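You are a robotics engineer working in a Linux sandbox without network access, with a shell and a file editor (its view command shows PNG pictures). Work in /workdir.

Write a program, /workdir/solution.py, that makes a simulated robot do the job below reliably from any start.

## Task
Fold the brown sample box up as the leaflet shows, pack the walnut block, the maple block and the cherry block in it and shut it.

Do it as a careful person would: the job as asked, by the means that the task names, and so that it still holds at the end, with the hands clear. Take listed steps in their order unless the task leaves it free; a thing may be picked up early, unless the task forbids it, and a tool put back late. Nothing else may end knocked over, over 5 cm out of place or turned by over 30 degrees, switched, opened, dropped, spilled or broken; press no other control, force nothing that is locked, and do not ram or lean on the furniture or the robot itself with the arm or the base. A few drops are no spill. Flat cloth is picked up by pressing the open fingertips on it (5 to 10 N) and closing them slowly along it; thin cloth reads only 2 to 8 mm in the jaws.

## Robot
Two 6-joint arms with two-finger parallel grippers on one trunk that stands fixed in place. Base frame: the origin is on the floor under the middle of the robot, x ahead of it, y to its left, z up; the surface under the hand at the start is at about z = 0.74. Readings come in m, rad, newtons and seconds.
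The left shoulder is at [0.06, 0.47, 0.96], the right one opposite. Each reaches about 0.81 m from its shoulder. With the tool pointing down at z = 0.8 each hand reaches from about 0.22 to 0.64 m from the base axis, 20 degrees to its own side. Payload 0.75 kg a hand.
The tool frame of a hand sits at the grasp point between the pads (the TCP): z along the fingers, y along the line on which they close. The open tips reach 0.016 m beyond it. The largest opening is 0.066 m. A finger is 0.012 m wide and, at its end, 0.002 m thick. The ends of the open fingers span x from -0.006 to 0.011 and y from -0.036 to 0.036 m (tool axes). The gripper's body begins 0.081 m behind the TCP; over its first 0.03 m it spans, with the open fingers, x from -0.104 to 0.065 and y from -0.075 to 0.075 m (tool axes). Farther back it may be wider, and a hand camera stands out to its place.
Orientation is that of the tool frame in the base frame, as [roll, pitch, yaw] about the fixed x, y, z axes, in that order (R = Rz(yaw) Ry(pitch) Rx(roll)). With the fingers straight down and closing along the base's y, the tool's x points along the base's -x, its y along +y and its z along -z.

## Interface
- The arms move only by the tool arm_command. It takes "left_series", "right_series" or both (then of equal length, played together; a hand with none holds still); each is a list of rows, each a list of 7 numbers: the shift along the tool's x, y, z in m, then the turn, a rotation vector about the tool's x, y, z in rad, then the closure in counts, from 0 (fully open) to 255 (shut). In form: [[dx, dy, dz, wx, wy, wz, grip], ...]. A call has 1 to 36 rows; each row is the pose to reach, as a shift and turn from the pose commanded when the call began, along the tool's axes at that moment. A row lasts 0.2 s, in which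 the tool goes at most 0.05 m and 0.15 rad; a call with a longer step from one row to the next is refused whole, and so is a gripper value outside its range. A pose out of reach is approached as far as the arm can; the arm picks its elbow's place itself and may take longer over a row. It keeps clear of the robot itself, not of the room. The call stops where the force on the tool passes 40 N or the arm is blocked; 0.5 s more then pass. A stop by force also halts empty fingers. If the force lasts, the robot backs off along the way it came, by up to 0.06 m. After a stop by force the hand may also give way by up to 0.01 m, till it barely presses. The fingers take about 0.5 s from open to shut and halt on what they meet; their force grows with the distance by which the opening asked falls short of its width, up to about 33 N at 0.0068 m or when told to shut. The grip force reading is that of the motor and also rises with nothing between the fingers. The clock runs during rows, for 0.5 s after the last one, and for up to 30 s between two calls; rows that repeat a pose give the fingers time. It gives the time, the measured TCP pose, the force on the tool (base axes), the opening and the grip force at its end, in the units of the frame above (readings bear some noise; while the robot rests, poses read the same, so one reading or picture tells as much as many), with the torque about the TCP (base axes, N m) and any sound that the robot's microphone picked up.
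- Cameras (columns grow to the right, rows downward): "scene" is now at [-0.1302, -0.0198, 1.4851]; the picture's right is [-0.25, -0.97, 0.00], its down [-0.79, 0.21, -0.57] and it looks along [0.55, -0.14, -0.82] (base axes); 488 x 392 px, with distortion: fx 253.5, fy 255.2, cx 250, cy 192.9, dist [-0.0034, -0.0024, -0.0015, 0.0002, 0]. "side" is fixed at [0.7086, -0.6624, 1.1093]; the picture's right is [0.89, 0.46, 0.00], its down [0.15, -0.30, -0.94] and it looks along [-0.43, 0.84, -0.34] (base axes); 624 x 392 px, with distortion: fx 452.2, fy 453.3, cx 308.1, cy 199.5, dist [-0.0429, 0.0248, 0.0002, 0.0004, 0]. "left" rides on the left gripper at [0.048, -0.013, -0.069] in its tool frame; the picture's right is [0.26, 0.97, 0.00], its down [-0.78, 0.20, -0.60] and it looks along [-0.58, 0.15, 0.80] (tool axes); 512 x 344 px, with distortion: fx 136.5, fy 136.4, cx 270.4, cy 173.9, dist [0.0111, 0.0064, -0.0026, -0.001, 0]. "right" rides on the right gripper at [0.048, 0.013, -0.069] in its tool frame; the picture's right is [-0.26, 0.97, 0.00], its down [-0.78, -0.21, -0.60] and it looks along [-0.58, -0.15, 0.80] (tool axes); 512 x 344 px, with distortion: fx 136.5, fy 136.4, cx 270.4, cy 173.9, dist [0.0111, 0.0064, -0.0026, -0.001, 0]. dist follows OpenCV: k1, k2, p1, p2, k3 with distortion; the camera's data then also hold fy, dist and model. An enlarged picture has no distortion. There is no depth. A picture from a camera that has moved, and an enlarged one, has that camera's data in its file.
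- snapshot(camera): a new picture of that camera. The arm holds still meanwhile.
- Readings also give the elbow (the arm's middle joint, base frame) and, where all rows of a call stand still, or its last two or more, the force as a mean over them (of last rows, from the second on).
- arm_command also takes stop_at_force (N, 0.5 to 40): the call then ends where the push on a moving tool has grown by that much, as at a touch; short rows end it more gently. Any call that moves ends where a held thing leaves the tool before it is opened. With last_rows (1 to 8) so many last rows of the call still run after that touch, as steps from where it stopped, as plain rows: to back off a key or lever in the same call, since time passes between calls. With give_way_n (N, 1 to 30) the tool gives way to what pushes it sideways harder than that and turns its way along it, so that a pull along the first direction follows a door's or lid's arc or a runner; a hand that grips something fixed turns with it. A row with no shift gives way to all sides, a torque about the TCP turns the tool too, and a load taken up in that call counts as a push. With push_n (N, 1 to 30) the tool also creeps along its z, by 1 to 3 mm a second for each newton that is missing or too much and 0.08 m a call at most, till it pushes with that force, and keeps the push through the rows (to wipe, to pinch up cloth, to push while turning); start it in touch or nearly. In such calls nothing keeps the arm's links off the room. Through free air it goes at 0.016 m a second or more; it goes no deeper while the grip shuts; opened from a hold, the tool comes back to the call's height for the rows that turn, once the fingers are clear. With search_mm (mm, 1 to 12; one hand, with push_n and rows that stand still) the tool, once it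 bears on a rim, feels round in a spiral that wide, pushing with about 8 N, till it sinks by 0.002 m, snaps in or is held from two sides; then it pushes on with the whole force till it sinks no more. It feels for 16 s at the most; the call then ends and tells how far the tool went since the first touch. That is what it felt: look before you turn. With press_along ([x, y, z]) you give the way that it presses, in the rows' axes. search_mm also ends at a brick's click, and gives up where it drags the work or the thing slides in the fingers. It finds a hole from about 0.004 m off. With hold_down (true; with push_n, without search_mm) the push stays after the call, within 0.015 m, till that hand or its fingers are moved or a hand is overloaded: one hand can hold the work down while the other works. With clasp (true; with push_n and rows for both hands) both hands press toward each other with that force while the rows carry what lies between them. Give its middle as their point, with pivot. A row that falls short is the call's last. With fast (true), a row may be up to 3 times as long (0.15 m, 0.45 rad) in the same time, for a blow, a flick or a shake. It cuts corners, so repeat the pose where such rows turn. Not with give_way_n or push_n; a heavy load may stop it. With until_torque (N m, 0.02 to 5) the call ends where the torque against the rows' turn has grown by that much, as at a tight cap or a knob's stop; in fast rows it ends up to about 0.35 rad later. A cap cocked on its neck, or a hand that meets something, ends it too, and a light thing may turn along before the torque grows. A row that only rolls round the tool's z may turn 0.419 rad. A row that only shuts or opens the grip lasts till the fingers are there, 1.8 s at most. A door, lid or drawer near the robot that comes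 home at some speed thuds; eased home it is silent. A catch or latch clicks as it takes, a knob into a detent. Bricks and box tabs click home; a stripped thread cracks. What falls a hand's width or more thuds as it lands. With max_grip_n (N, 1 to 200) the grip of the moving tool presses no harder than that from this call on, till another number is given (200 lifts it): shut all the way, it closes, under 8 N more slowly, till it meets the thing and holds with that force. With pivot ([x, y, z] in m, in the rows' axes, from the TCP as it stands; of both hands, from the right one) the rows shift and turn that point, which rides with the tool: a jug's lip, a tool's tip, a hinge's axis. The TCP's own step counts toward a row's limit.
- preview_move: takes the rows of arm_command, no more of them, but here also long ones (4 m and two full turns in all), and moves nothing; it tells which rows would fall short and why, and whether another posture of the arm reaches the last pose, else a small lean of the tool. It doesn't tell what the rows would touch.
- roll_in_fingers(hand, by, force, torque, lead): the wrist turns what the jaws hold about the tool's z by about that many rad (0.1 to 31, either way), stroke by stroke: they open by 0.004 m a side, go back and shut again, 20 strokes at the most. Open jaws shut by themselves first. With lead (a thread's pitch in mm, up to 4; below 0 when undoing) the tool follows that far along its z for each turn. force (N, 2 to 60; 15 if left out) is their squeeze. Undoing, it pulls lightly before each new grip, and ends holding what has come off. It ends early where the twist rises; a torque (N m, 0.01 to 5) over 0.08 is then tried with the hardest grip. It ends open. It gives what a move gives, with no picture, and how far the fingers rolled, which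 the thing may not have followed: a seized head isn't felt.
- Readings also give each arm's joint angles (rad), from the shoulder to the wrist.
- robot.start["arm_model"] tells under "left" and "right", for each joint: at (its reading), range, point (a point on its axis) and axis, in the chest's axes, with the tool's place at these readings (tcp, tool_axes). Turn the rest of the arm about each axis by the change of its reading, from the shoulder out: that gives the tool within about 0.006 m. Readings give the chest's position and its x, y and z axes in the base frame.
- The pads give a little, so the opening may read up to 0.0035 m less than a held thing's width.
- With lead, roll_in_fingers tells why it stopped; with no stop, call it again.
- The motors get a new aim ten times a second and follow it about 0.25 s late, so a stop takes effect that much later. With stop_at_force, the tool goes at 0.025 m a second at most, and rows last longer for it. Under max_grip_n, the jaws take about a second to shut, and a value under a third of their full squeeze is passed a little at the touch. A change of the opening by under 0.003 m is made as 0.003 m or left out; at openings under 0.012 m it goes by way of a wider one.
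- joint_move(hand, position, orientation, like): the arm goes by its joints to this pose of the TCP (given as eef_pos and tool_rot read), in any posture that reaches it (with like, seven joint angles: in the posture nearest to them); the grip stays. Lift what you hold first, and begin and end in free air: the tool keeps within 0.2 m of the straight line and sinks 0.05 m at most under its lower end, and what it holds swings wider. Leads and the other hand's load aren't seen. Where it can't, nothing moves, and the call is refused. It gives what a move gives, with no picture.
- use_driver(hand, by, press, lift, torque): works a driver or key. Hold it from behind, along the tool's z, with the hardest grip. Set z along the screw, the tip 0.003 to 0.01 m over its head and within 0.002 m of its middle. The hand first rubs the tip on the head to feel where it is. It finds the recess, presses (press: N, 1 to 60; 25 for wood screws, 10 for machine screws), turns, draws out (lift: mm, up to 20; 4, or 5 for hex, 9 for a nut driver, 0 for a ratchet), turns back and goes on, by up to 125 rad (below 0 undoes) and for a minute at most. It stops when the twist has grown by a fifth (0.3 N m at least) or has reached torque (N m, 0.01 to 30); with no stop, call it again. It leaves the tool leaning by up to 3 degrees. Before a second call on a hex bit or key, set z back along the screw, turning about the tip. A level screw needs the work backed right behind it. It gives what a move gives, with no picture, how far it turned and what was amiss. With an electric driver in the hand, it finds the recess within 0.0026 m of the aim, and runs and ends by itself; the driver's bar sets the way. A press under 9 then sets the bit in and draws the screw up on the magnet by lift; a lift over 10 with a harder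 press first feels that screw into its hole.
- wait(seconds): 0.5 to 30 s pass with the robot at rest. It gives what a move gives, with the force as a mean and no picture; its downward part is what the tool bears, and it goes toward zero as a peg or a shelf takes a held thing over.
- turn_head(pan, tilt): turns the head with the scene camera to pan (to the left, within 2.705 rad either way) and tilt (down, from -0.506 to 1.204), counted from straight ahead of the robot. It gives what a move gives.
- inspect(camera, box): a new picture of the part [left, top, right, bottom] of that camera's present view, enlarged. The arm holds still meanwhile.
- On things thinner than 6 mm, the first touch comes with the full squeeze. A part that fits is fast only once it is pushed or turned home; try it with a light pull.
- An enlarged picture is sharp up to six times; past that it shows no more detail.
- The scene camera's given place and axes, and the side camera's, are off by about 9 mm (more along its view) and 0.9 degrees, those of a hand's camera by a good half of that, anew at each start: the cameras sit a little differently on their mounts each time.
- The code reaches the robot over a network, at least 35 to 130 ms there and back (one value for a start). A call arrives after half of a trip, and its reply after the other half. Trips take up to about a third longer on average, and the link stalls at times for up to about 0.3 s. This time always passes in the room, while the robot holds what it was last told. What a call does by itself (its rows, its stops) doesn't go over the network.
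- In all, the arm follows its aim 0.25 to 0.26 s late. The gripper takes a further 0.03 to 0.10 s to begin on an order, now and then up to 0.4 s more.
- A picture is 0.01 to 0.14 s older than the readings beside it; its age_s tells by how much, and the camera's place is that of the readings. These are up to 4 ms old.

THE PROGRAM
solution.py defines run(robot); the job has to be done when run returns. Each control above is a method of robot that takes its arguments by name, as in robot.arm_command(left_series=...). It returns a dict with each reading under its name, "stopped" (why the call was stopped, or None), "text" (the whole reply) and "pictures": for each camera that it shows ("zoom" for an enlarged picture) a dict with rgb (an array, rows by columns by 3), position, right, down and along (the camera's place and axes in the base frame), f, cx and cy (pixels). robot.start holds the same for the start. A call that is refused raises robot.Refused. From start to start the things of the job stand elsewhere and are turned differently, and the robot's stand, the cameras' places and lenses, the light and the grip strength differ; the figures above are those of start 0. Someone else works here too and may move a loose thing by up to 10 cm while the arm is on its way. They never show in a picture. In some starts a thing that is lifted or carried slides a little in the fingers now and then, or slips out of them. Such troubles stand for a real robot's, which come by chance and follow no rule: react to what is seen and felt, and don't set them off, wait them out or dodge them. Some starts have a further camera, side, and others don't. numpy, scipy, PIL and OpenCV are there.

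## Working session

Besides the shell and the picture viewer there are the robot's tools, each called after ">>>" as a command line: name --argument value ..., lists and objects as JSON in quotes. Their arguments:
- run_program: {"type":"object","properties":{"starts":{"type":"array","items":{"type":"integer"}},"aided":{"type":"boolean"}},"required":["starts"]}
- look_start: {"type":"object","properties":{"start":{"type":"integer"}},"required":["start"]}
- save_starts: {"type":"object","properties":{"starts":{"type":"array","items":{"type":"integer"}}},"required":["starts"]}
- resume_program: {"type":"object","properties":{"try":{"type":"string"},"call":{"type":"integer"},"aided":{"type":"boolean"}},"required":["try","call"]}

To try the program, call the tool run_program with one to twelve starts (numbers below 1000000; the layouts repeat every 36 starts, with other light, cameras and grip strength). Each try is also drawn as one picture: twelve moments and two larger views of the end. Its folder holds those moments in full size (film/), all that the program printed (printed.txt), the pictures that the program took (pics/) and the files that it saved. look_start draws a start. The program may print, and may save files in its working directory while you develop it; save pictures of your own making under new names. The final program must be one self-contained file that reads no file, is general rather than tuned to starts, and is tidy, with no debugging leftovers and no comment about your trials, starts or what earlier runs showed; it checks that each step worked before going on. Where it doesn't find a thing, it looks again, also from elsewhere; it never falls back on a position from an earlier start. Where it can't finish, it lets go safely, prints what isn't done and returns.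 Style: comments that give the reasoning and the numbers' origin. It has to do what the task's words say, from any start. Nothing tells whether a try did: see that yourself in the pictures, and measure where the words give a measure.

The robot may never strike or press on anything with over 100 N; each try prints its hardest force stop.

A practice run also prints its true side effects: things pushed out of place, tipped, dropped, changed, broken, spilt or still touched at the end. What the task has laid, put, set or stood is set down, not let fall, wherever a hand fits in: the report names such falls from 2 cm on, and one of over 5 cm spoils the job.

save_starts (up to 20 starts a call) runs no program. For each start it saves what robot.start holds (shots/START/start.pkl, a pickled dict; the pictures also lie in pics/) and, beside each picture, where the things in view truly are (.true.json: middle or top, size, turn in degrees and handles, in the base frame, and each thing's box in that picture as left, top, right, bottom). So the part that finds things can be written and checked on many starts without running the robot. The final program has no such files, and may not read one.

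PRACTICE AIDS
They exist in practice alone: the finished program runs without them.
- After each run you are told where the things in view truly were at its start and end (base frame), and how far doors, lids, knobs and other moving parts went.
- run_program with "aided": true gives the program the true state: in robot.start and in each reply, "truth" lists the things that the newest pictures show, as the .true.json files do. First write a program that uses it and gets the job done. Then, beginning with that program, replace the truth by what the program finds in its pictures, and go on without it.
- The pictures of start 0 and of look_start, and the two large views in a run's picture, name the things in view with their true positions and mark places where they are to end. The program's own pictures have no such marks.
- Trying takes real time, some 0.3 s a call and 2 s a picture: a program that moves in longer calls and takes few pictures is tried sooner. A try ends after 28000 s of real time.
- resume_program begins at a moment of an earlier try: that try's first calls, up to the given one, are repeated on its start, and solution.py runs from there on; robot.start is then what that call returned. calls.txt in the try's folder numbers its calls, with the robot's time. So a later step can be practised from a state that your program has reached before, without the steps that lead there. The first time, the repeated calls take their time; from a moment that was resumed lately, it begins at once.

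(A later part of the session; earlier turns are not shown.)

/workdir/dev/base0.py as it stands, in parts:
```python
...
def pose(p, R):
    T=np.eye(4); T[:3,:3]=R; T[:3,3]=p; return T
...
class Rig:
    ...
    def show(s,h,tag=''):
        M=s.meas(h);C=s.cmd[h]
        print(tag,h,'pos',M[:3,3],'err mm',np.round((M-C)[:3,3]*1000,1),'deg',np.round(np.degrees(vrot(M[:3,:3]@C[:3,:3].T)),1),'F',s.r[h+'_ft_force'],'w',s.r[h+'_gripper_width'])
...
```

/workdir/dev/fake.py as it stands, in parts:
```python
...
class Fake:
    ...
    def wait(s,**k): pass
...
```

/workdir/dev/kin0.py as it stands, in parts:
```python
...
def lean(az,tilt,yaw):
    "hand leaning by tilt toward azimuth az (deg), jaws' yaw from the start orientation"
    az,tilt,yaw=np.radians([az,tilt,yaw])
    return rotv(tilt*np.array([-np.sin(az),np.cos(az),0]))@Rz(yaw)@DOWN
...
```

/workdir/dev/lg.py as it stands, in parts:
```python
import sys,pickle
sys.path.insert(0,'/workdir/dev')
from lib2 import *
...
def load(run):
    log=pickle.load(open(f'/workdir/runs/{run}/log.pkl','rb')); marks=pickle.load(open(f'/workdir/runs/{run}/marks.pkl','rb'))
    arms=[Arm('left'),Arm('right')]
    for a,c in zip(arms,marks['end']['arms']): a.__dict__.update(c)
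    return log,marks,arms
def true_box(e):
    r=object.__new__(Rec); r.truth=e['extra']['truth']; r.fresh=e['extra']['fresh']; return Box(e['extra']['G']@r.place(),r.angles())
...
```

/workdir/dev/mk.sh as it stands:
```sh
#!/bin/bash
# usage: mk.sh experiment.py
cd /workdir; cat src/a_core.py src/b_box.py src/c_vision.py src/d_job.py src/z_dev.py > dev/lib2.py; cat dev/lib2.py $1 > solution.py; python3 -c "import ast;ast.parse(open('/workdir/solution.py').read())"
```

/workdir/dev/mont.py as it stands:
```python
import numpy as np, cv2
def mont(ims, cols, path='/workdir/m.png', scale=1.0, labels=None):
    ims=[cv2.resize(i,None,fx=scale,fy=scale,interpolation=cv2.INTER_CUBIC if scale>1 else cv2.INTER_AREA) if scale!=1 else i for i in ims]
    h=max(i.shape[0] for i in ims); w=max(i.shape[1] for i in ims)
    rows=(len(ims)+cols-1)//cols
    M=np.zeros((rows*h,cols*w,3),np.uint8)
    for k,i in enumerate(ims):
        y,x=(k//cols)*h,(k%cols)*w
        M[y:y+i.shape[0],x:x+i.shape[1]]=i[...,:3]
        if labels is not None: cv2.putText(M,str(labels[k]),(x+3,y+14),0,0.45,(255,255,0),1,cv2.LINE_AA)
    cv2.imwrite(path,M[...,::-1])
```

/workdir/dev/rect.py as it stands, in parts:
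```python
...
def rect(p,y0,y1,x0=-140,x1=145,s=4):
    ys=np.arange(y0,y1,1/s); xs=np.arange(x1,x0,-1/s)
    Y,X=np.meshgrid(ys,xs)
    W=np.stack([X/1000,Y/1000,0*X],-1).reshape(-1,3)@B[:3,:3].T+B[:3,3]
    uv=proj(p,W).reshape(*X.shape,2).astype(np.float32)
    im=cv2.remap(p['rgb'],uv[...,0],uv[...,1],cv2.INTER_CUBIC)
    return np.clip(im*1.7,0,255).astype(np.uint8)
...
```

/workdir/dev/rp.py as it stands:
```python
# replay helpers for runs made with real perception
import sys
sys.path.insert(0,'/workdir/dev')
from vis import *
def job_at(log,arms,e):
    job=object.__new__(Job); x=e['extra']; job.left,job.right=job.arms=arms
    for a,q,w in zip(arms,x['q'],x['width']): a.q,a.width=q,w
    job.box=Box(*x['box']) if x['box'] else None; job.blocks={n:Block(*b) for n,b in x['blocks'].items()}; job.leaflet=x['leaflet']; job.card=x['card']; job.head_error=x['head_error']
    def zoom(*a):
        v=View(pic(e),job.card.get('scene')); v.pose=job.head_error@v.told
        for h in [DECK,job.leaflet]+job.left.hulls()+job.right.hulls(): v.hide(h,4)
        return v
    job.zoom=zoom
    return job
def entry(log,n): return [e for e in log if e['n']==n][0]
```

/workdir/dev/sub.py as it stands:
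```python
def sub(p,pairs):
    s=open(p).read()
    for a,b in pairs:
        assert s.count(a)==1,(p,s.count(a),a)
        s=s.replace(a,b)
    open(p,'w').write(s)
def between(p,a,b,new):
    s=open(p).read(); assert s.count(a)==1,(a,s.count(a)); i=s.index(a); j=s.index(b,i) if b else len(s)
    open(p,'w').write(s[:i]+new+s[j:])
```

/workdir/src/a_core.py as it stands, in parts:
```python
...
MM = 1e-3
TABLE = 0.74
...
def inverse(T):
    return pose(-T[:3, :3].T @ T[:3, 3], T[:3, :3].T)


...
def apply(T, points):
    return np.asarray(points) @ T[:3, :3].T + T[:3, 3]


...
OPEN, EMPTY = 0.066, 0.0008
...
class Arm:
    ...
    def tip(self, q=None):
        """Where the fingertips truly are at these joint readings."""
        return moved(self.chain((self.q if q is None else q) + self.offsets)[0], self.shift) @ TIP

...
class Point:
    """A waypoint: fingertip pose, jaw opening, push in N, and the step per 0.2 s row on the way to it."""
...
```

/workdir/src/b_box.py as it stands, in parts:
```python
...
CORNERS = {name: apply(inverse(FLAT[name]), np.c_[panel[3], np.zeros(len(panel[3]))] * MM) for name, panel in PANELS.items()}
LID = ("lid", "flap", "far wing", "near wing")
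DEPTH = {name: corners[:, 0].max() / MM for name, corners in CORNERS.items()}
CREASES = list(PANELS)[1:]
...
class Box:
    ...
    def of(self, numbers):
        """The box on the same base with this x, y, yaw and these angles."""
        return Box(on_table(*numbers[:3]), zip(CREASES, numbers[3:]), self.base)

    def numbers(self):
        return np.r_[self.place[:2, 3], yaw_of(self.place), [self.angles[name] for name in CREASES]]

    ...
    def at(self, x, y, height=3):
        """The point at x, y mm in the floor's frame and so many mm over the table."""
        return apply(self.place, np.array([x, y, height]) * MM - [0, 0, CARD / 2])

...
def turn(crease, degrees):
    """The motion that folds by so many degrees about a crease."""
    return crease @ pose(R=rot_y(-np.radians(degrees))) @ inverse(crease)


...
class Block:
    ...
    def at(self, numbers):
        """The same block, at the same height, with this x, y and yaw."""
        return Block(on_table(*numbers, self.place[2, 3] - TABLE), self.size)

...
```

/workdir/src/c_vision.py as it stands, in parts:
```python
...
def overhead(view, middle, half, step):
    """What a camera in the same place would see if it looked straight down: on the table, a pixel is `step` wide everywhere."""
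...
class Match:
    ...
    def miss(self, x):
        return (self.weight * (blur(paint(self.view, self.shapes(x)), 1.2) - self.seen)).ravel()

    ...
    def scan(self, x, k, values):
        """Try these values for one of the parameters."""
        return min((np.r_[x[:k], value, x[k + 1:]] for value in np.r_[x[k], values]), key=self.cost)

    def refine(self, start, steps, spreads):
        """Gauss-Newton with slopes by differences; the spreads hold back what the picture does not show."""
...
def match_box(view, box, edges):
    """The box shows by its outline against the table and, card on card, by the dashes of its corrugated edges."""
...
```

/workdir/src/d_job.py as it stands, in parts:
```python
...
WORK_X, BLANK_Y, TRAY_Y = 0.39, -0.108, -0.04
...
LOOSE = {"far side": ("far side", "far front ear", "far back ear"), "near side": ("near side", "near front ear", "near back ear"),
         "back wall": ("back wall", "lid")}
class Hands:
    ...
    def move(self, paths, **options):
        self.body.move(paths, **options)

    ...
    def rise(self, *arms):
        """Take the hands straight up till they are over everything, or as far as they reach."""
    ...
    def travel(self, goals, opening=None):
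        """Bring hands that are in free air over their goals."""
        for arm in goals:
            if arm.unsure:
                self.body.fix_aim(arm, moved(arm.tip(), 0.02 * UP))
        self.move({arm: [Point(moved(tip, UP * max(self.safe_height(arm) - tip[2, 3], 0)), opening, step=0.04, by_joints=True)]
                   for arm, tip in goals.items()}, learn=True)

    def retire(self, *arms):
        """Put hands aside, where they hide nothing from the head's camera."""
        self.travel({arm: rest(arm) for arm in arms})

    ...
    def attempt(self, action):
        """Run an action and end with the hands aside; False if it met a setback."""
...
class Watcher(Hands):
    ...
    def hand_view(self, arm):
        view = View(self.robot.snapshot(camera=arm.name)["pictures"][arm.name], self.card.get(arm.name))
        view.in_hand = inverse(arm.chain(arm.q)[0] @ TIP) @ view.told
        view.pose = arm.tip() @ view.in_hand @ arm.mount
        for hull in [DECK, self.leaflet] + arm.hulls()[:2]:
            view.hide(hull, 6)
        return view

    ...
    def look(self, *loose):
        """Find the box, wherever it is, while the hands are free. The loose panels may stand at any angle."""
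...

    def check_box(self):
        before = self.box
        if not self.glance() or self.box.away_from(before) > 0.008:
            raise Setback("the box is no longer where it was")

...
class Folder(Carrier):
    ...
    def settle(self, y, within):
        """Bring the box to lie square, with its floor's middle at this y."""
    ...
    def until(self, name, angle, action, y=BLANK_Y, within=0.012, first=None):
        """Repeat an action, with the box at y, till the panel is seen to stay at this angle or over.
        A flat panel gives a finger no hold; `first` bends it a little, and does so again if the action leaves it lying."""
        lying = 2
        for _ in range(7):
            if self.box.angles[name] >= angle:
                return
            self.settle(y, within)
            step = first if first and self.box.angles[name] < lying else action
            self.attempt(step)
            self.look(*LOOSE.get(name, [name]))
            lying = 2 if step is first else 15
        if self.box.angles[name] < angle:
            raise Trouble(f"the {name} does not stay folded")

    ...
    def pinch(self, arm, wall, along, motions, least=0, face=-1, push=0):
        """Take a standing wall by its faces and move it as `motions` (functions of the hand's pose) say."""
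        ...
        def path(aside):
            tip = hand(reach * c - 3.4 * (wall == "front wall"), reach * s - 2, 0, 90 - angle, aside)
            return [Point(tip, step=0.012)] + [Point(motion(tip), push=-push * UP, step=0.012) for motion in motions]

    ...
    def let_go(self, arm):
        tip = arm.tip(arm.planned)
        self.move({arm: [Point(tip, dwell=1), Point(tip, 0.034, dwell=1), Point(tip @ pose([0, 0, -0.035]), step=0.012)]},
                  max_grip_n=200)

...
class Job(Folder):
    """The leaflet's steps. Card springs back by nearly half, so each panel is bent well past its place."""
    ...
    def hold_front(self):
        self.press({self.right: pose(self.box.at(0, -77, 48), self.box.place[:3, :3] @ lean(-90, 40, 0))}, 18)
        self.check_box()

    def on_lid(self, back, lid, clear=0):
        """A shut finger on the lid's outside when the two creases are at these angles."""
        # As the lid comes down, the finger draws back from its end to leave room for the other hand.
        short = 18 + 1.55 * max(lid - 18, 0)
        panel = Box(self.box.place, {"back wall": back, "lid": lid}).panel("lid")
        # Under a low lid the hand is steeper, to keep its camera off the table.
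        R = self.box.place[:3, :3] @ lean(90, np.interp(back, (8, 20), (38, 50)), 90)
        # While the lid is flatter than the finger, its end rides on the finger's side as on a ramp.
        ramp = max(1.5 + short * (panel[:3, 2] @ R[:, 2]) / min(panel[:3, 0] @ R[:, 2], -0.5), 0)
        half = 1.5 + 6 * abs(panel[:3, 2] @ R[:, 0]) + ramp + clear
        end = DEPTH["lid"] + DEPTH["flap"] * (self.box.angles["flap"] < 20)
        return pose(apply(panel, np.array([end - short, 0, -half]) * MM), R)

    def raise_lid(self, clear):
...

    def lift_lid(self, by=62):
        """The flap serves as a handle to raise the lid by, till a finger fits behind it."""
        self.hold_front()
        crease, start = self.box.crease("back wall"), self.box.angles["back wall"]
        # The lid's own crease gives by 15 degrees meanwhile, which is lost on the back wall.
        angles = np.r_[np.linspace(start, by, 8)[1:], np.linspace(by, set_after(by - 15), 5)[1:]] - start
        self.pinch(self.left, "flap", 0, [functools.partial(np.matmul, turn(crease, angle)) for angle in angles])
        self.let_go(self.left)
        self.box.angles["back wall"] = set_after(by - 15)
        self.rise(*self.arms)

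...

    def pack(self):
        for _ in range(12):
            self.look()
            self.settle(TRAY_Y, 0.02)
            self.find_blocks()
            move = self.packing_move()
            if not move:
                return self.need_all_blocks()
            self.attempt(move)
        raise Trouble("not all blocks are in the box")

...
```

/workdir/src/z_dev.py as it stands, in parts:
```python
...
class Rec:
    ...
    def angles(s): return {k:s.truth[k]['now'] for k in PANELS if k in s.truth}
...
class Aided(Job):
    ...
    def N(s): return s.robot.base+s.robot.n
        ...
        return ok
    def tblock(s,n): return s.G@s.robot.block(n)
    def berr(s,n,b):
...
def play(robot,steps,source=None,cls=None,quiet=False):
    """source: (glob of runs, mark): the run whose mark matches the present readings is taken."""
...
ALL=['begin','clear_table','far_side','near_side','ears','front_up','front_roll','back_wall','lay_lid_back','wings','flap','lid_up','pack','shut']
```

View /workdir/start0/pics/000_scene.png

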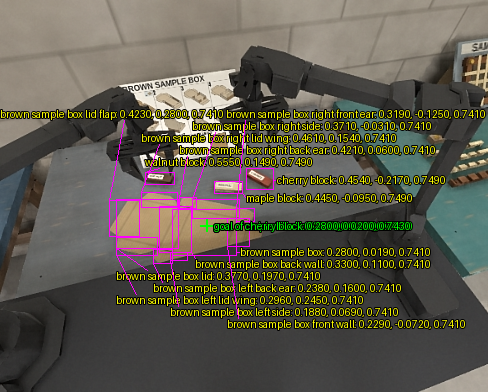

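```bash
cd /workdir && cat dev/lg.py | head -60; cat > /tmp/fw.py <<'E'
import sys; sys.path.insert(0,'/workdir/dev')
from rp import *
log,marks,arms=load('052_start5')
ims=[]
for n in (429,459):
    e=entry(log,n); job=job_at(log,arms,e); tb=true_box(e); b=job.box
    v=job.zoom(); m=match_box(overhead(v,b.at(40,65),(0.22,0.28),0.0015),b,True)
    x=tb.numbers(); k=3+CREASES.index('far wing')
    x=m.refine(x,np.r_[0.002,0.002,0.012,np.ones(len(CREASES))],np.r_[.02,.02,.1,np.zeros(len(CREASES))])
    print(n,{k:round(a) for k,a in b.angles.items()}); print({k:round(a) for k,a in tb.angles.items()})
    def c(x):
        mi=m.miss(x).reshape(m.seen.shape); return (mi**2).sum((0,1)).round()
    print([(a,*c(np.r_[x[:k],a,x[k+1:]])) for a in range(0,125,5)])
    y=b.numbers(); y[:3]=x[:3]
    print([(a,*c(np.r_[y[:k],a,y[k+1:]])) for a in range(0,125,5)])
    ims.append(np.hstack(show(m,x)))
    print(v.pose[:3,3])
cv2.imwrite('/workdir/m.png',np.vstack(ims)[...,::-1])
E
python3 /tmp/fw.py | sed 's/np.float32//g'
```

```text
import sys,pickle
sys.path.insert(0,'/workdir/dev')
from lib2 import *
from mont import mont
def load(run):
    log=pickle.load(open(f'/workdir/runs/{run}/log.pkl','rb')); marks=pickle.load(open(f'/workdir/runs/{run}/marks.pkl','rb'))
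    arms=[Arm('left'),Arm('right')]
    for a,c in zip(arms,marks['end']['arms']): a.__dict__.update(c)
    return log,marks,arms
def true_box(e):
    r=object.__new__(Rec); r.truth=e['extra']['truth']; r.fresh=e['extra']['fresh']; return Box(e['extra']['G']@r.place(),r.angles())
def pic(e):
    k,p=list(e['r']['pictures'].items())[0]; return dict(p,rgb=cv2.imdecode(p['rgb'],1))
def pics(run,ns,cols=3,scale=1.0):
    log=load(run)[0]; es=[e for e in log if e['n'] in ns and e['r'].get('pictures')]
    mont([pic(e)['rgb'] for e in es],cols,labels=[e['n'] for e in es],scale=scale)
if __name__=='__main__':
    if sys.argv[1]=='p':
        ns=[int(x) for x in sys.argv[3:]] if '-' not in sys.argv[3] else range(int(sys.argv[3].split('-')[0]),int(sys.argv[3].split('-')[1])+1)
        pics(sys.argv[2],ns,int(os.environ.get('C',3)),float(os.environ.get('S',1)))
    else:
        run,k,name,lo,hi=sys.argv[1:6]; log,marks,arms=load(run); arm=arms['lr'.index(k)]; box=None
        for e in log:
            if e['extra'] and e['extra']['G'] is not None: box=true_box(e)
            if int(lo)<=e['n']<=int(hi) and e['call']=='arm_command' and arm.name+'_series' in e['args']:
                arm.read(e['r']); T=inverse(box.crease(name))@arm.tip(); f=np.sign(T[0,1])
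                t=[(T[:3,3]+s*f*T[:3,1]*arm.width/2)[[0,2]]*1e3 for s in(-1,1)]
                print(e['n'],len(e['args'][arm.name+'_series']),'in',t[0].round(1),'out',t[1].round(1),'w %.1f'%(arm.width*1e3),'cmd %.1f'%(66*(1-e['args'][arm.name+'_series'][-1][6]/255)),'g',e['r'][arm.name+'_gripper_force'],'F',arm.force,'M',e['r'][arm.name+'_torque'])
429 {'front wall': 90, 'wall top': 94, 'inner wall': 91, 'back wall': 0, 'lid': 4, 'flap': 0, 'far side': 93, 'near side': 91, 'far front ear': 96, 'near front ear': 97, 'far back ear': 92, 'near back ear': 93, 'far wing': 0, 'near wing': 11}
{'front wall': 89, 'wall top': 86, 'inner wall': 93, 'back wall': 3, 'lid': 2, 'flap': 1, 'far side': 92, 'near side': 92, 'far front ear': 90, 'near front ear': 90, 'far back ear': 92, 'near back ear': 92, 'far wing': 8, 'near wing': 8}
[(0, (132.0), (1163.0)), (5, (80.0), (1163.0)), (10, (108.0), (1163.0)), (15, (178.0), (1163.0)), (20, (256.0), (1163.0)), (25, (323.0), (1162.0)), (30, (370.0), (1162.0)), (35, (403.0), (1162.0)), (40, (411.0), (1162.0)), (45, (412.0), (1162.0)), (50, (399.0), (1162.0)), (55, (366.0), (1162.0)), (60, (314.0), (1162.0)), (65, (244.0), (1162.0)), (70, (164.0), (1161.0)), (75, (100.0), (1159.0)), (80, (99.0), (1157.0)), (85, (187.0), (1198.0)), (90, (333.0), (1245.0)), (95, (511.0), (1269.0)), (100, (709.0), (1282.0)), (105, (923.0), (1295.0)), (110, (1149.0), (1305.0)), (115, (1385.0), (1313.0)), (120, (1629.0), (1320.0))]
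[(0, (528.0), (1132.0)), (5, (396.0), (1132.0)), (10, (301.0), (1132.0)), (15, (251.0), (1131.0)), (20, (246.0), (1131.0)), (25, (265.0), (1131.0)), (30, (290.0), (1131.0)), (35, (308.0), (1131.0)), (40, (315.0), (1131.0)), (45, (315.0), (1131.0)), (50, (304.0), (1130.0)), (55, (283.0), (1130.0)), (60, (257.0), (1130.0)), (65, (241.0), (1127.0)), (70, (259.0), (1125.0)), (75, (330.0), (1145.0)), (80, (443.0), (1182.0)), (85, (590.0), (1212.0)), (90, (757.0), (1229.0)), (95, (946.0), (1244.0)), (100, (1148.0), (1255.0)), (105, (1367.0), (1267.0)), (110, (1590.0), (1280.0)), (115, (1824.0), (1287.0)), (120, (2068.0), (1293.0))]
[-0.134  0.     1.475]
459 {'front wall': 89, 'wall top': 96, 'inner wall': 91, 'back wall': 2, 'lid': 5, 'flap': 0, 'far side': 93, 'near side': 92, 'far front ear': 96, 'near front ear': 97, 'far back ear': 92, 'near back ear': 93, 'far wing': 76, 'near wing': 92}
{'front wall': 89, 'wall top': 86, 'inner wall': 93, 'back wall': 4, 'lid': 2, 'flap': 1, 'far side': 92, 'near side': 92, 'far front ear': 90, 'near front ear': 90, 'far back ear': 92, 'near back ear': 92, 'far wing': 8, 'near wing': 92}
[(0, (221.0), (1106.0)), (5, (148.0), (1106.0)), (10, (162.0), (1106.0)), (15, (224.0), (1106.0)), (20, (299.0), (1106.0)), (25, (365.0), (1106.0)), (30, (411.0), (1106.0)), (35, (445.0), (1106.0)), (40, (457.0), (1106.0)), (45, (457.0), (1106.0)), (50, (445.0), (1105.0)), (55, (412.0), (1105.0)), (60, (357.0), (1105.0)), (65, (289.0), (1105.0)), (70, (212.0), (1105.0)), (75, (157.0), (1102.0)), (80, (167.0), (1104.0)), (85, (263.0), (1147.0)), (90, (416.0), (1189.0)), (95, (596.0), (1212.0)), (100, (796.0), (1229.0)), (105, (1015.0), (1239.0)), (110, (1244.0), (1254.0)), (115, (1486.0), (1260.0)), (120, (1728.0), (1270.0))]
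[(0, (299.0), (1029.0)), (5, (204.0), (1029.0)), (10, (184.0), (1029.0)), (15, (223.0), (1029.0)), (20, (283.0), (1029.0)), (25, (343.0), (1029.0)), (30, (390.0), (1028.0)), (35, (421.0), (1028.0)), (40, (430.0), (1028.0)), (45, (431.0), (1028.0)), (50, (418.0), (1028.0)), (55, (389.0), (1028.0)), (60, (340.0), (1028.0)), (65, (276.0), (1028.0)), (70, (213.0), (1027.0)), (75, (186.0), (1022.0)), (80, (233.0), (1037.0)), (85, (350.0), (1083.0)), (90, (513.0), (1117.0)), (95, (695.0), (1138.0)), (100, (898.0), (1150.0)), (105, (1115.0), (1164.0)), (110, (1345.0), (1176.0)), (115, (1588.0), (1180.0)), (120, (1830.0), (1193.0))]
[-0.134  0.     1.475]
```

```bash
cd /workdir && cat > /tmp/ed.py <<'E'
import sys; sys.path.insert(0,'/workdir/dev')
from sub import *
sub('src/d_job.py',[
('''    def check_box(self):
''','''    def look_down(self, name):
        """To the head, a far panel has the same outline at two angles that lie equally far from facing it.
        A hand's view from straight above tells which of them it is."""
        arm, crease = self.left if name in LID else self.right, self.box.crease(name)
        eye = apply(inverse(crease), self.head.pose[:3, 3])
        twin = 2 * np.degrees(np.arctan2(DEPTH[name] * MM - eye[0], eye[2])) - self.box.angles[name]
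        self.travel({arm: pose([WORK_X + 0.1, -0.12 * arm.sign, 0.86], lean(-90 * arm.sign, 15, -90 * arm.sign))}, OPEN)
        match = match_box(overhead(self.hand_view(arm), crease[:2, 3], (0.07, 0.09), 0.0015), self.box, False)
        self.box = self.box.of(match.scan(self.box.numbers(), 3 + CREASES.index(name), [max(twin, 0)]))
        self.retire(arm)

    def check_box(self):
'''),
('''            self.look(*LOOSE.get(name, [name]))
''','''            self.look(*LOOSE.get(name, [name]))
            if name in ("far side", "far wing"):
                self.look_down(name)
'''),
])
sub('src/z_dev.py',[
('''    def tblock(s,n)''','''    def look_down(s,name):
        s.robot.why=('down',name); a=s.box.angles[name]; Job.look_down(s,name); s.robot.why=None
        print('      down',s.N(),'%.0f -> %.0f'%(a,s.box.angles[name]))
    def tblock(s,n)''')])
E
python3 /tmp/ed.py; cat > dev/x2.py <<'E'
def run(robot):
    if robot.start['time']>1: play(robot,ALL[9:],('052_start5','lay_lid_back'))
    else: play(robot,ALL,quiet=True)
E
dev/mk.sh dev/x2.py; cat dev/t_all.py | head -40
```

```text
exec(open('/workdir/dev/dry.py').read())
def g(job):
    watch(job)
    for st in steps: print(st); getattr(job,st)()
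    print(job.nrows,job.ncalls)
steps=ALL[1:] if len(sys.argv)<3 else sys.argv[2].split(',')
for n in sys.argv[1].split(','):
    print('== start',n); dry(int(n),g)
```

>>> resume_program --try "052_start5" --call 405 --aided true

```text
start 5: the program ran to its end; ended at 1344 s after 186 calls; force stops 0; side effects: none; picture: runs/053_start5/film.png
truly, at the start (base frame, m): brown sample box middle [0.329, 0.026, 0.741], turned 23.0 degrees; walnut block middle [0.564, 0.159, 0.749], turned -75.0 degrees; brown sample box inside top [0.328, 0.028, 0.743], turned 23.0 degrees; maple block middle [0.552, 0.032, 0.749], turned -17.0 degrees; cherry block middle [0.608, -0.079, 0.749], turned -91.0 degrees; brown sample box left front ear middle [0.276, -0.113, 0.741], turned to -0.0 degrees (shut 90.0, open 0.0); brown sample box inner wall middle [0.391, -0.117, 0.741], turned to 0.0 degrees (shut 90.0, open 0.0); brown sample box wall top middle [0.381, -0.093, 0.741], turned to -0.0 degrees (shut 90.0, open 0.0); brown sample box front wall middle [0.371, -0.069, 0.741], turned to -0.0 degrees (shut 90.0, open 0.0); brown sample box left side middle [0.234, -0.015, 0.741], turned to 0.0 degrees (shut 90.0, open 0.0); brown sample box right front ear middle [0.467, -0.03, 0.741], turned to -0.0 degrees (shut 90.0, open 0.0); brown sample box back wall middle [0.288, 0.122, 0.741], turned to -0.0 degrees (shut 90.0, open 0.0); brown sample box left back ear middle [0.193, 0.08, 0.741], turned to 0.0 degrees (shut 90.0, open 0.0); brown sample box lid middle [0.248, 0.213, 0.741], turned to -0.0 degrees (shut 90.0, open 0.0); brown sample box left lid wing middle [0.161, 0.178, 0.741], turned to 0.0 degrees (shut 90.0, open 0.0); brown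 sample box right side middle [0.425, 0.068, 0.741], turned to 0.0 degrees (shut 90.0, open 0.0)
truly, at the end (base frame, m): brown sample box middle [0.394, -0.031, 0.741], turned -1.0 degrees; walnut block middle [0.403, -0.338, 0.749], turned 1.0 degrees; brown sample box inside top [0.394, -0.03, 0.743], turned -1.0 degrees; maple block middle [0.405, -0.418, 0.749], turned 2.0 degrees; cherry block middle [0.532, -0.336, 0.749], turned 180.0 degrees; brown sample box lid flap middle [0.4, 0.25, 0.79], turned to 66.9 degrees (shut 90.0, open 0.0); brown sample box left lid wing middle [0.322, 0.172, 0.776], turned to 91.8 degrees (shut 90.0, open 0.0); brown sample box lid middle [0.398, 0.171, 0.759], turned to 4.5 degrees (shut 90.0, open 0.0); brown sample box right lid wing middle [0.474, 0.169, 0.776], turned to 93.6 degrees (shut 90.0, open 0.0); brown sample box wall top middle [0.392, -0.11, 0.787], turned to 85.5 degrees (shut 90.0, open 0.0); brown sample box left front ear middle [0.34, -0.109, 0.763], turned to 89.6 degrees (shut 90.0, open 0.0); brown sample box front wall middle [0.392, -0.113, 0.764], turned to 89.4 degrees (shut 90.0, open 0.0); brown sample box inner wall middle [0.392, -0.106, 0.765], turned to 93.6 degrees (shut 90.0, open 0.0); brown sample box right front ear middle [0.445, -0.111, 0.763], turned to 89.6 degrees (shut 90.0, open 0.0); brown sample box back wall middle [0.396, 0.073, 0.744], turned to 5.4 degrees (shut 90.0, open 0.0); brown sample box left back ear middle [0.34, 0.047, 0.763], turned to 92.2 degrees (shut 90.0, open 0.0)
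truly, parts that move: brown sample box left front ear turns from 90 (shut) to 0 (open) degrees: -0 at the start, -45 to 162.1 on the way, 89.6 at the end; brown sample box inner wall turns from 90 (shut) to 0 (open) degrees: 0 at the start, 0 to 109.6 on the way, 93.6 at the end; brown sample box wall top turns from 90 (shut) to 0 (open) degrees: -0 at the start, -0 to 98 on the way, 85.5 at the end; brown sample box front wall turns from 90 (shut) to 0 (open) degrees: -0 at the start, -0 to 90.7 on the way, 89.4 at the end; brown sample box left side turns from 90 (shut) to 0 (open) degrees: 0 at the start, 0 to 150.5 on the way, 91.7 at the end; brown sample box right front ear turns from 90 (shut) to 0 (open) degrees: -0 at the start, -23.8 to 162.3 on the way, 89.6 at the end; brown sample box back wall turns from 90 (shut) to 0 (open) degrees: -0 at the start, -1.4 to 41.3 on the way, 5.4 at the end; brown sample box left back ear turns from 90 (shut) to 0 (open) degrees: 0 at the start, -45 to 162.5 on the way, 92.2 at the end
resumed /workdir/runs/052_start5/marks.pkl lay_lid_back 0.0063
== wings
    look 417 until  moved 2 err -0.5 -0.0 -0.1 nW=11/8 cpu 0.5
    look 429 until  moved 2 err 0.1 -0.4 -0.2 fW=8/8 cpu 0.5
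      down 432 8 -> 8
    look 447 until  moved 8 err -0.2 -0.2 -0.5 wt=94/86 nW=92/92 cpu 1.0
    look 462 until  moved 9 err -0.5 0.2 -0.8 wt=95/86 fW=96/94 cpu 1.1
      down 465 96 -> 96
MARK wings 465 t 1065
== flap
    look 477 until  moved 5 err -0.5 -0.4 -0.0 wt=94/85 flap=5/8 cpu 1.1
    look 491 until  moved 3 err -0.5 0.2 -0.1 wt=93/85 flap=70/67 cpu 0.5
MARK flap 491 t 1124
== lid_up
    look 500 settle  moved 2 err -0.8 0.3 -0.4 wt=92/85 cpu 0.2
    look 513 until  moved 2 err 0.2 0.0 -0.2 wt=94/85 bw=6/6 lid=4/4 cpu 2.2
    look 526 until  moved 3 err -0.0 -0.2 -0.5 wt=94/85 bw=5/6 lid=5/4 cpu 2.5
    look 539 until  moved 1 err 0.4 -0.8 0.0 wt=95/85 bw=5/5 lid=5/4 cpu 2.2
    look 552 until  moved 1 err -0.1 -0.1 -0.1 wt=96/85 bw=5/5 lid=5/4 cpu 2.3
    look 565 until  moved 2 err 0.5 -0.4 -0.1 wt=96/85 bw=3/5 lid=6/4 cpu 2.1
    look 578 until  moved 1 err -0.2 -0.0 -0.2 wt=96/85 bw=4/5 lid=6/4 cpu 2.3
    look 591 until  moved 1 err 0.2 -0.4 -0.1 wt=97/86 bw=4/5 lid=6/4 cpu 2.0
Traceback (most recent call last):
  File "solution.py", line 2079, in play
    getattr(job,step)() if isinstance(step,str) else step(job)
    ~~~~~~~~~~~~~~~~~^^
  File "solution.py", line 1863, in lid_up
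    self.until("back wall", 9, self.lift_lid, TRAY_Y, 0.015)
    ~~~~~~~~~~^^^^^^^^^^^^^^^^^^^^^^^^^^^^^^^^^^^^^^^^^^^^^^
  File "solution.py", line 1542, in until
    raise Trouble(f"the {name} does not stay folded")
<run_path>.Trouble: the back wall does not stay folded
MARK end 591 t 1343
real s 396 calls 186
```

View /workdir/runs/053_start5/film.png

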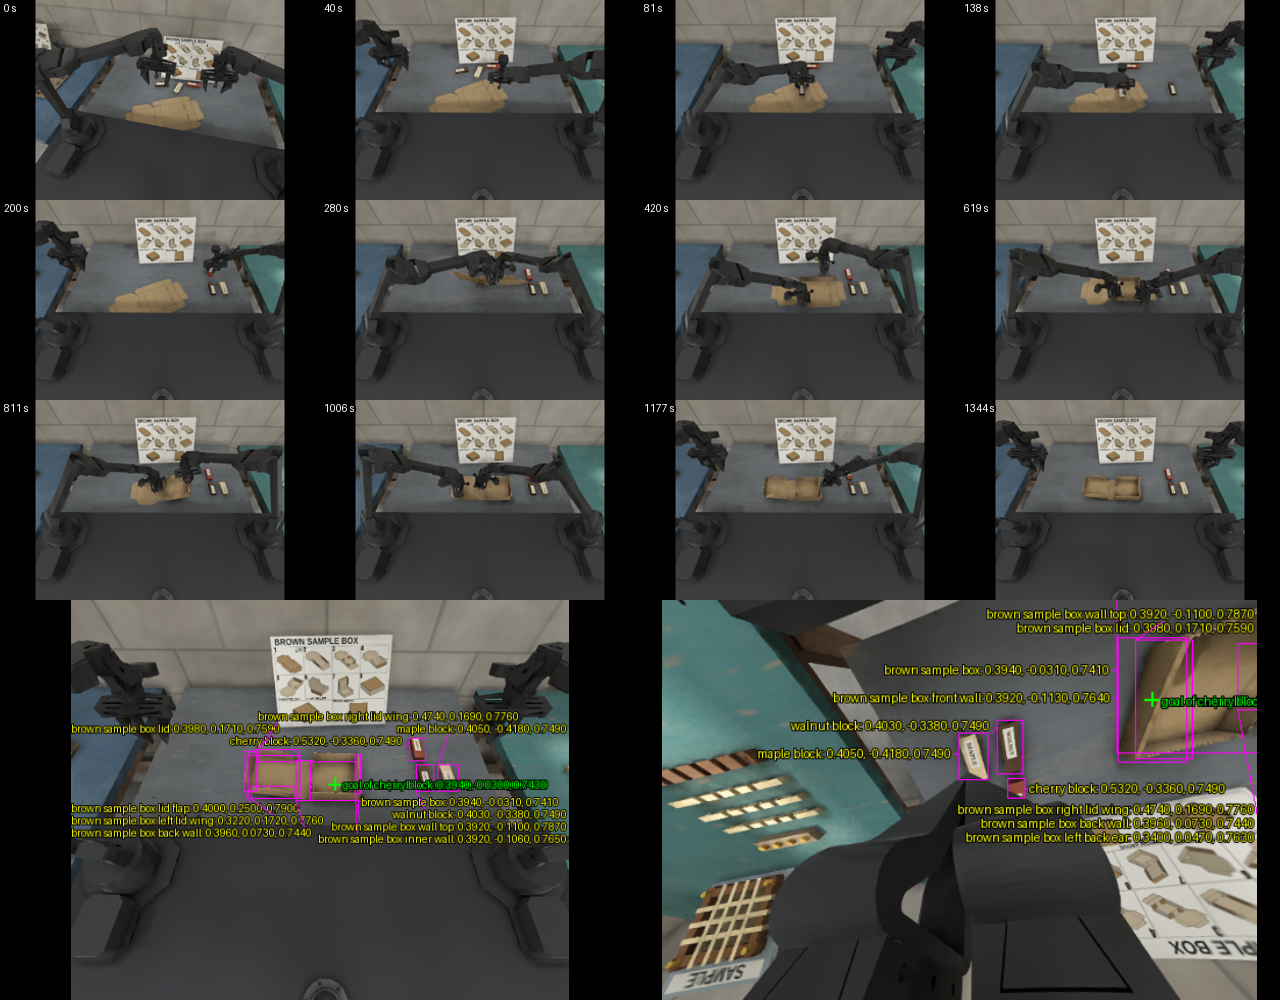

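```bash
cd /workdir && ls runs/053_start5 runs/052_start5; cat dev/tw.py; python3 dev/tw.py 053_start5 500-513 "back wall,lid,flap"; python3 dev/tw.py 052_start5 383-405 "back wall,lid,flap"
```

```text
runs/052_start5:
calls.txt
film.png
log.pkl
marks.pkl
printed.txt
solution.py

runs/053_start5:
calls.txt
film
film.png
log.pkl
marks.pkl
pics
printed.txt
solution.py
# per call: tips in the true box frame, box place and panel angle from each reply's truth
import sys
sys.path.insert(0,'/workdir/dev')
from lg import *
run,sel,names=sys.argv[1:4]; log,marks,arms=load(run); T={}; G=None; lo,hi=map(int,sel.split('-'))
for e in log:
    if e['extra'] and e['extra']['G'] is not None: G=e['extra']['G']
    fresh={truth_name(t['name']):t for t in e['r'].get('truth') or []}; T.update(fresh)
    if not lo<=e['n']<=hi or e['call'] not in('arm_command','wait'): continue
    b=T['brown sample box']; B=G@on_table(*b['centre'][:2],np.radians(b['yaw'])); s=''
    for arm in arms:
        k=arm.name+'_series'
        if k in e['args']:
            arm.read(e['r']); s+=' %s%d %s w%.0f F%s'%(arm.name[0],len(e['args'][k]),(apply(inverse(B),arm.tip()[:3,3])*1e3+[0,0,1.5]).round(0),arm.width*1e3,arm.force.round(0))
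    print(e['n'],b['centre'][:2],b['yaw'],'t%g'%b.get('tilt',0),' '.join('%s%s%.0f'%(short(n),'' if n in fresh else '?',T[n]['now']) for n in names.split(',')),s.replace('. ',' ').replace('.]',']'),(e['r']['stopped'] or '')[:40])
501 [0.391, -0.037] 0.0 t0 bw0 lid?2 flap67  r10 [ -2 -78  91] w0 F[-10  -7   4] 
503 [0.391, -0.037] 0.0 t0 bw0 lid2 flap?67  r5 [ -3 -77  47] w0 F[-5 -4 24] 
505 [0.391, -0.037] 0.0 t0 bw?0 lid2 flap67  l8 [  7 285  93] w34 F[2 0 7] 
506 [0.391, -0.037] 0.0 t0 bw?0 lid2 flap67  l6 [  6 283  22] w34 F[ 2 -2  5] 
507 [0.391, -0.036] 0.0 t0 bw?0 lid2 flap69  l5 [  5 283  20] w2 F[ 1 -1  4] 
508 [0.391, -0.036] 0.0 t0 bw?0 lid7 flap68  l36 [  7 260  96] w2 F[ 12 -10  -4] 
509 [0.391, -0.036] 0.0 t0 bw?0 lid7 flap68  l1 [  6 264  88] w2 F[ 11 -10  -4] 
510 [0.391, -0.036] 0.0 t0 bw?0 lid5 flap67  l7 [  1 263 122] w34 F[ 0  1 -9] 
511 [0.391, -0.036] 0.0 t0 bw?0 lid4 flap67  l5 [  0 262 156] w34 F[ 1 -0 -9] r5 [ -2 -77  91] w0 F[-2 -0 -9] 
512 [0.391, -0.036] 0.0 t0 bw6 lid4 flap67  l9 [-74 439 260] w34 F[12 -4  2] r9 [ -69 -360  260] w0 F[11  4  1] 
384 [0.391, -0.103] 1.0 t0 bw11 lid-0 flap?0  r9 [ -1 -77  92] w0 F[ 2 -0  6] 
386 [0.391, -0.103] 1.0 t0 bw11 lid-0 flap?0  r5 [ -3 -77  47] w0 F[-3 -4 21] 
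388 [0.391, -0.102] 1.0 t0 bw?11 lid-0 flap0  l16 [  5 329  92] w0 F[4 1 5] 
389 [0.391, -0.102] 1.0 t0 bw?11 lid12 flap1  l36 [  2 106 214] w0 F[-10  11   1] 
390 [0.391, -0.102] 1.0 t0 bw91 lid18 flap1  l7 [  2  29 209] w0 F[-10  15   0] 
391 [0.391, -0.102] 1.0 t0 bw91 lid18 flap1  
392 [0.392, -0.102] 1.0 t0 bw?91 lid5 flap1  l27 [  2 295 152] w0 F[11 -6 -7] 
393 [0.392, -0.102] 1.0 t0 bw41 lid5 flap1  l7 [  3 296 225] w0 F[-0 -2 -8] r7 [ -2 -77  92] w0 F[ 4  2 -7] 
394 [0.392, -0.102] 1.0 t0 bw?41 lid5 flap1  l16 [-65 507 260] w0 F[10 -3  1] r16 [ -76 -293  260] w0 F[ 2  2 -9] 
396 [0.392, -0.102] 1.0 t0 bw41 lid5 flap?1  r9 [ -2 -77  91] w0 F[ 1 -0  6] 
398 [0.392, -0.102] 1.0 t0 bw41 lid5 flap?1  r5 [ -3 -77  47] w0 F[-1 -1 20] 
400 [0.392, -0.101] 1.0 t0 bw?41 lid5 flap1  l18 [  0 146 215] w0 F[-14  18  -6] 
401 [0.392, -0.101] 1.0 t0 bw-0 lid0 flap1  l30 [  0 187   3] w0 F[-2  1 13] 
402 [0.392, -0.101] 1.0 t0 bw-0 lid0 flap1  
403 [0.392, -0.101] 1.0 t0 bw2 lid2 flap1  l16 [  2 188 214] w0 F[-0  0 -8] r16 [ -2 -77  91] w0 F[-2 -0 -9] 
404 [0.392, -0.101] 1.0 t0 bw?2 lid2 flap1  l17 [-64 506 260] w0 F[11 -4  5] r17 [ -75 -295  260] w0 F[ 1  2 -9] 
```

```bash
cd /workdir && grep -h "bw=" runs/046_start*/out.txt | grep until | cut -c1-110 | head -8; cat > /tmp/ed.py <<'E'
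import sys; sys.path.insert(0,'/workdir/dev')
from sub import *
between('src/d_job.py','    def lift_lid(','    def pack(','''    def lift_lid(self):
        """The flap serves as a handle to raise the lid by, as far as the arm reaches."""
        self.hold_front()
        crease, start = self.box.crease("back wall"), self.box.angles["back wall"]
        self.pinch(self.left, "flap", 0, [functools.partial(np.matmul, turn(crease, a)) for a in np.linspace(0, 62 - start, 8)[1:]])
        self.robot.wait(seconds=20)
        top = self.left.tip(self.left.planned)
        self.move({self.left: [Point(turn(crease, -a) @ top, step=0.012) for a in (10, 20, 30, 40)]})
        self.let_go(self.left)
        self.box.angles["back wall"] = 22
        self.rise(*self.arms)

    def lid_up(self):
        self.until("back wall", 9, self.lift_lid, TRAY_Y, 0.015)
        self.until("back wall", 33, self.back_up, TRAY_Y, 0.015)

''')
sub('src/d_job.py',[
('''        return pose(apply(panel, np.array([end - short, 0, -half]) * MM), R)
''','''        tip = pose(apply(panel, np.array([end - short, 0, -half]) * MM), R)
        return tip @ pose([0, 0, max(TABLE + 0.008 - tip[2, 3], 0) / R[2, 2]])
''')])
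E
python3 /tmp/ed.py; cat > dev/x2.py <<'E'
def one(job):
    job.traced=('pinch','lift_lid')
    job.settle(TRAY_Y,0.015); job.attempt(job.lift_lid); job.look('back wall','lid')
def run(robot):
    if robot.start['time']>1: play(robot,[one],('053_start5','flap'))
    else: play(robot,ALL,quiet=True)
E
dev/mk.sh dev/x2.py
```

```text
    look 482 until  moved 2 err 0.6 -0.6 -0.3 bw=15/16 lid=-0/-0 cpu 2.7
    look 493 until  moved 1 err 0.6 0.1 -0.1 bw=42/42 lid=7/6 cpu 2.1
    look 491 until  moved 1 err 0.8 1.1 0.5 bw=16/15 lid=-1/-0 cpu 2.3
    look 502 until  moved 2 err 0.7 1.4 0.5 bw=43/42 lid=5/6 cpu 2.8
    look 441 until  moved 4 err 0.7 -0.6 -0.2 bw=15/15 lid=-0/-0 cpu 3.0
    look 452 until  moved 1 err -0.0 -0.1 -0.1 bw=42/42 lid=5/5 cpu 2.0
    look 506 until  moved 2 err -0.2 0.2 -0.2 wt=98/87 bw=16/15 lid=-1/-0 cpu 2.8
    look 517 until  moved 1 err 0.3 -0.1 -0.3 wt=98/87 bw=41/42 lid=7/6 cpu 3.0
```

>>> resume_program --try "053_start5" --call 491 --aided true

```text
start 5: the program ran to its end; ended at 1148 s after 16 calls; force stops 0; side effects: sample box roll is still touched; picture: runs/054_start5/film.png
truly, at the start (base frame, m): brown sample box middle [0.329, 0.026, 0.741], turned 23.0 degrees; walnut block middle [0.564, 0.159, 0.749], turned -75.0 degrees; brown sample box inside top [0.328, 0.028, 0.743], turned 23.0 degrees; maple block middle [0.552, 0.032, 0.749], turned -17.0 degrees; cherry block middle [0.608, -0.079, 0.749], turned -91.0 degrees; brown sample box left front ear middle [0.276, -0.113, 0.741], turned to -0.0 degrees (shut 90.0, open 0.0); brown sample box inner wall middle [0.391, -0.117, 0.741], turned to 0.0 degrees (shut 90.0, open 0.0); brown sample box wall top middle [0.381, -0.093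, 0.741], turned to -0.0 degrees (shut 90.0, open 0.0); brown sample box front wall middle [0.371, -0.069, 0.741], turned to -0.0 degrees (shut 90.0, open 0.0); brown sample box left side middle [0.234, -0.015, 0.741], turned to 0.0 degrees (shut 90.0, open 0.0); brown sample box right front ear middle [0.467, -0.03, 0.741], turned to -0.0 degrees (shut 90.0, open 0.0); brown sample box back wall middle [0.288, 0.122, 0.741], turned to -0.0 degrees (shut 90.0, open 0.0); brown sample box left back ear middle [0.193, 0.08, 0.741], turned to 0.0 degrees (shut 90.0, open 0.0); brown sample box lid middle [0.248, 0.213, 0.741], turned to -0.0 degrees (shut 90.0, open 0.0); brown sample box left lid wing middle [0.161, 0.178, 0.741], turned to 0.0 degrees (shut 90.0, open 0.0); brown sample box right side middle [0.425, 0.068, 0.741], turned to 0.0 degrees (shut 90.0, open 0.0)
truly, at the end (base frame, m): brown sample box middle [0.391, -0.038, 0.741], turned 0.0 degrees; walnut block middle [0.403, -0.338, 0.749], turned 1.0 degrees; brown sample box inside top [0.391, -0.037, 0.743], turned 0.0 degrees; maple block middle [0.405, -0.418, 0.749], turned 2.0 degrees; cherry block middle [0.532, -0.336, 0.749], turned 180.0 degrees; brown sample box wall top middle [0.391, -0.116, 0.787], turned to 85.3 degrees (shut 90.0, open 0.0); brown sample box front wall middle [0.391, -0.12, 0.764], turned to 90.5 degrees (shut 90.0, open 0.0); brown sample box inner wall middle [0.391, -0.113, 0.765], turned to 93.8 degrees (shut 90.0, open 0.0); brown sample box right side middle [0.472, -0.038, 0.764], turned to 91.7 degrees (shut 90.0, open 0.0); brown sample box left side middle [0.31, -0.038, 0.764], turned to 91.7 degrees (shut 90.0, open 0.0); brown sample box right back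 ear middle [0.446, 0.039, 0.763], turned to 91.5 degrees (shut 90.0, open 0.0); brown sample box left back ear middle [0.335, 0.039, 0.763], turned to 92.3 degrees (shut 90.0, open 0.0); brown sample box back wall middle [0.391, 0.066, 0.742], turned to 0.5 degrees (shut 90.0, open 0.0); brown sample box lid middle [0.391, 0.165, 0.746], turned to 2.5 degrees (shut 90.0, open 0.0); brown sample box lid flap middle [0.39, 0.247, 0.767], turned to 67.2 degrees (shut 90.0, open 0.0); brown sample box right lid wing middle [0.466, 0.167, 0.763], turned to 93.7 degrees (shut 90.0, open 0.0)
truly, parts that move: brown sample box left front ear turns from 90 (shut) to 0 (open) degrees: -0 at the start, -0 to -0 on the way, -0 at the end; brown sample box inner wall turns from 90 (shut) to 0 (open) degrees: 0 at the start, 0 to 94.3 on the way, 93.8 at the end; brown sample box wall top turns from 90 (shut) to 0 (open) degrees: -0 at the start, -0 to 86.4 on the way, 85.3 at the end; brown sample box front wall turns from 90 (shut) to 0 (open) degrees: -0 at the start, -0 to 90.5 on the way, 90.5 at the end; brown sample box left side turns from 90 (shut) to 0 (open) degrees: 0 at the start, 0 to 91.7 on the way, 91.7 at the end; brown sample box right front ear turns from 90 (shut) to 0 (open) degrees: -0 at the start, -0 to -0 on the way, -0 at the end; brown sample box back wall turns from 90 (shut) to 0 (open) degrees: -0 at the start, -0.8 to 4.2 on the way, 0.5 at the end; brown sample box left back ear turns from 90 (shut) to 0 (open) degrees: 0 at the start, 0 to 92.3 on the way, 92.3 at the end
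resumed /workdir/runs/053_start5/marks.pkl flap 0.0126
== one
   pinch:12 495 [-81.2   1.8  21.8] [-0.5  1.8  0.7] w34.3 g0.0 [3.  3.  4.8] [0.395, -0.103] y0 t0 fw=89 wt=85 iw=94 lid=2 flap?=67 fs=92 ns=92 ffe?=90 nfe?=90 fbe=92 nbe=92 fW=94 nW=92
   pinch:13 497 [-81.4   1.6  19.7] [-0.7  1.5 -1.4] w1.9 g28.8 [0.6 2.1 4.3] [0.395, -0.103] y0 t0 
   pinch:16 499 [-84.3  66.1  21.9] [ 0.5 -0.8  0.8] w1.9 g29.3 [ -8.4 -16.4   3.7] [0.391, -0.038] y0 t1 
    look 503 settle  moved 4 err -0.4 -0.2 -0.2  cpu 0.3
Traceback (most recent call last):
  File "solution.py", line 2081, in play
    getattr(job,step)() if isinstance(step,str) else step(job)
                                                     ~~~~^^^^^
  File "solution.py", line 2091, in one
    job.settle(TRAY_Y,0.015); job.attempt(job.lift_lid); job.look('back wall','lid')
                              ~~~~~~~~~~~^^^^^^^^^^^^^^
  File "solution.py", line 1041, in attempt
    action()
    ~~~~~~^^
  File "solution.py", line 1856, in lift_lid
    self.pinch(self.left, "flap", 0, [functools.partial(np.matmul, turn(crease, a)) for a in np.linspace(0, 62 - start, 8)[1:]])
    ~~~~~~~~~~^^^^^^^^^^^^^^^^^^^^^^^^^^^^^^^^^^^^^^^^^^^^^^^^^^^^^^^^^^^^^^^^^^^^^^^^^^^^^^^^^^^^^^^^^^^^^^^^^^^^^^^^^^^^^^^^^^
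  File "solution.py", line 1614, in pinch
    first, *rest_of_path = self.plan(arm, path, least)
                           ~~~~~~~~~^^^^^^^^^^^^^^^^^^
  File "solution.py", line 1553, in plan
    raise Trouble(f"the box is out of the {arm.name} hand's reach")
<run_path>.Trouble: the box is out of the left hand's reach
MARK end 507 t 1147
real s 17 calls 16
```

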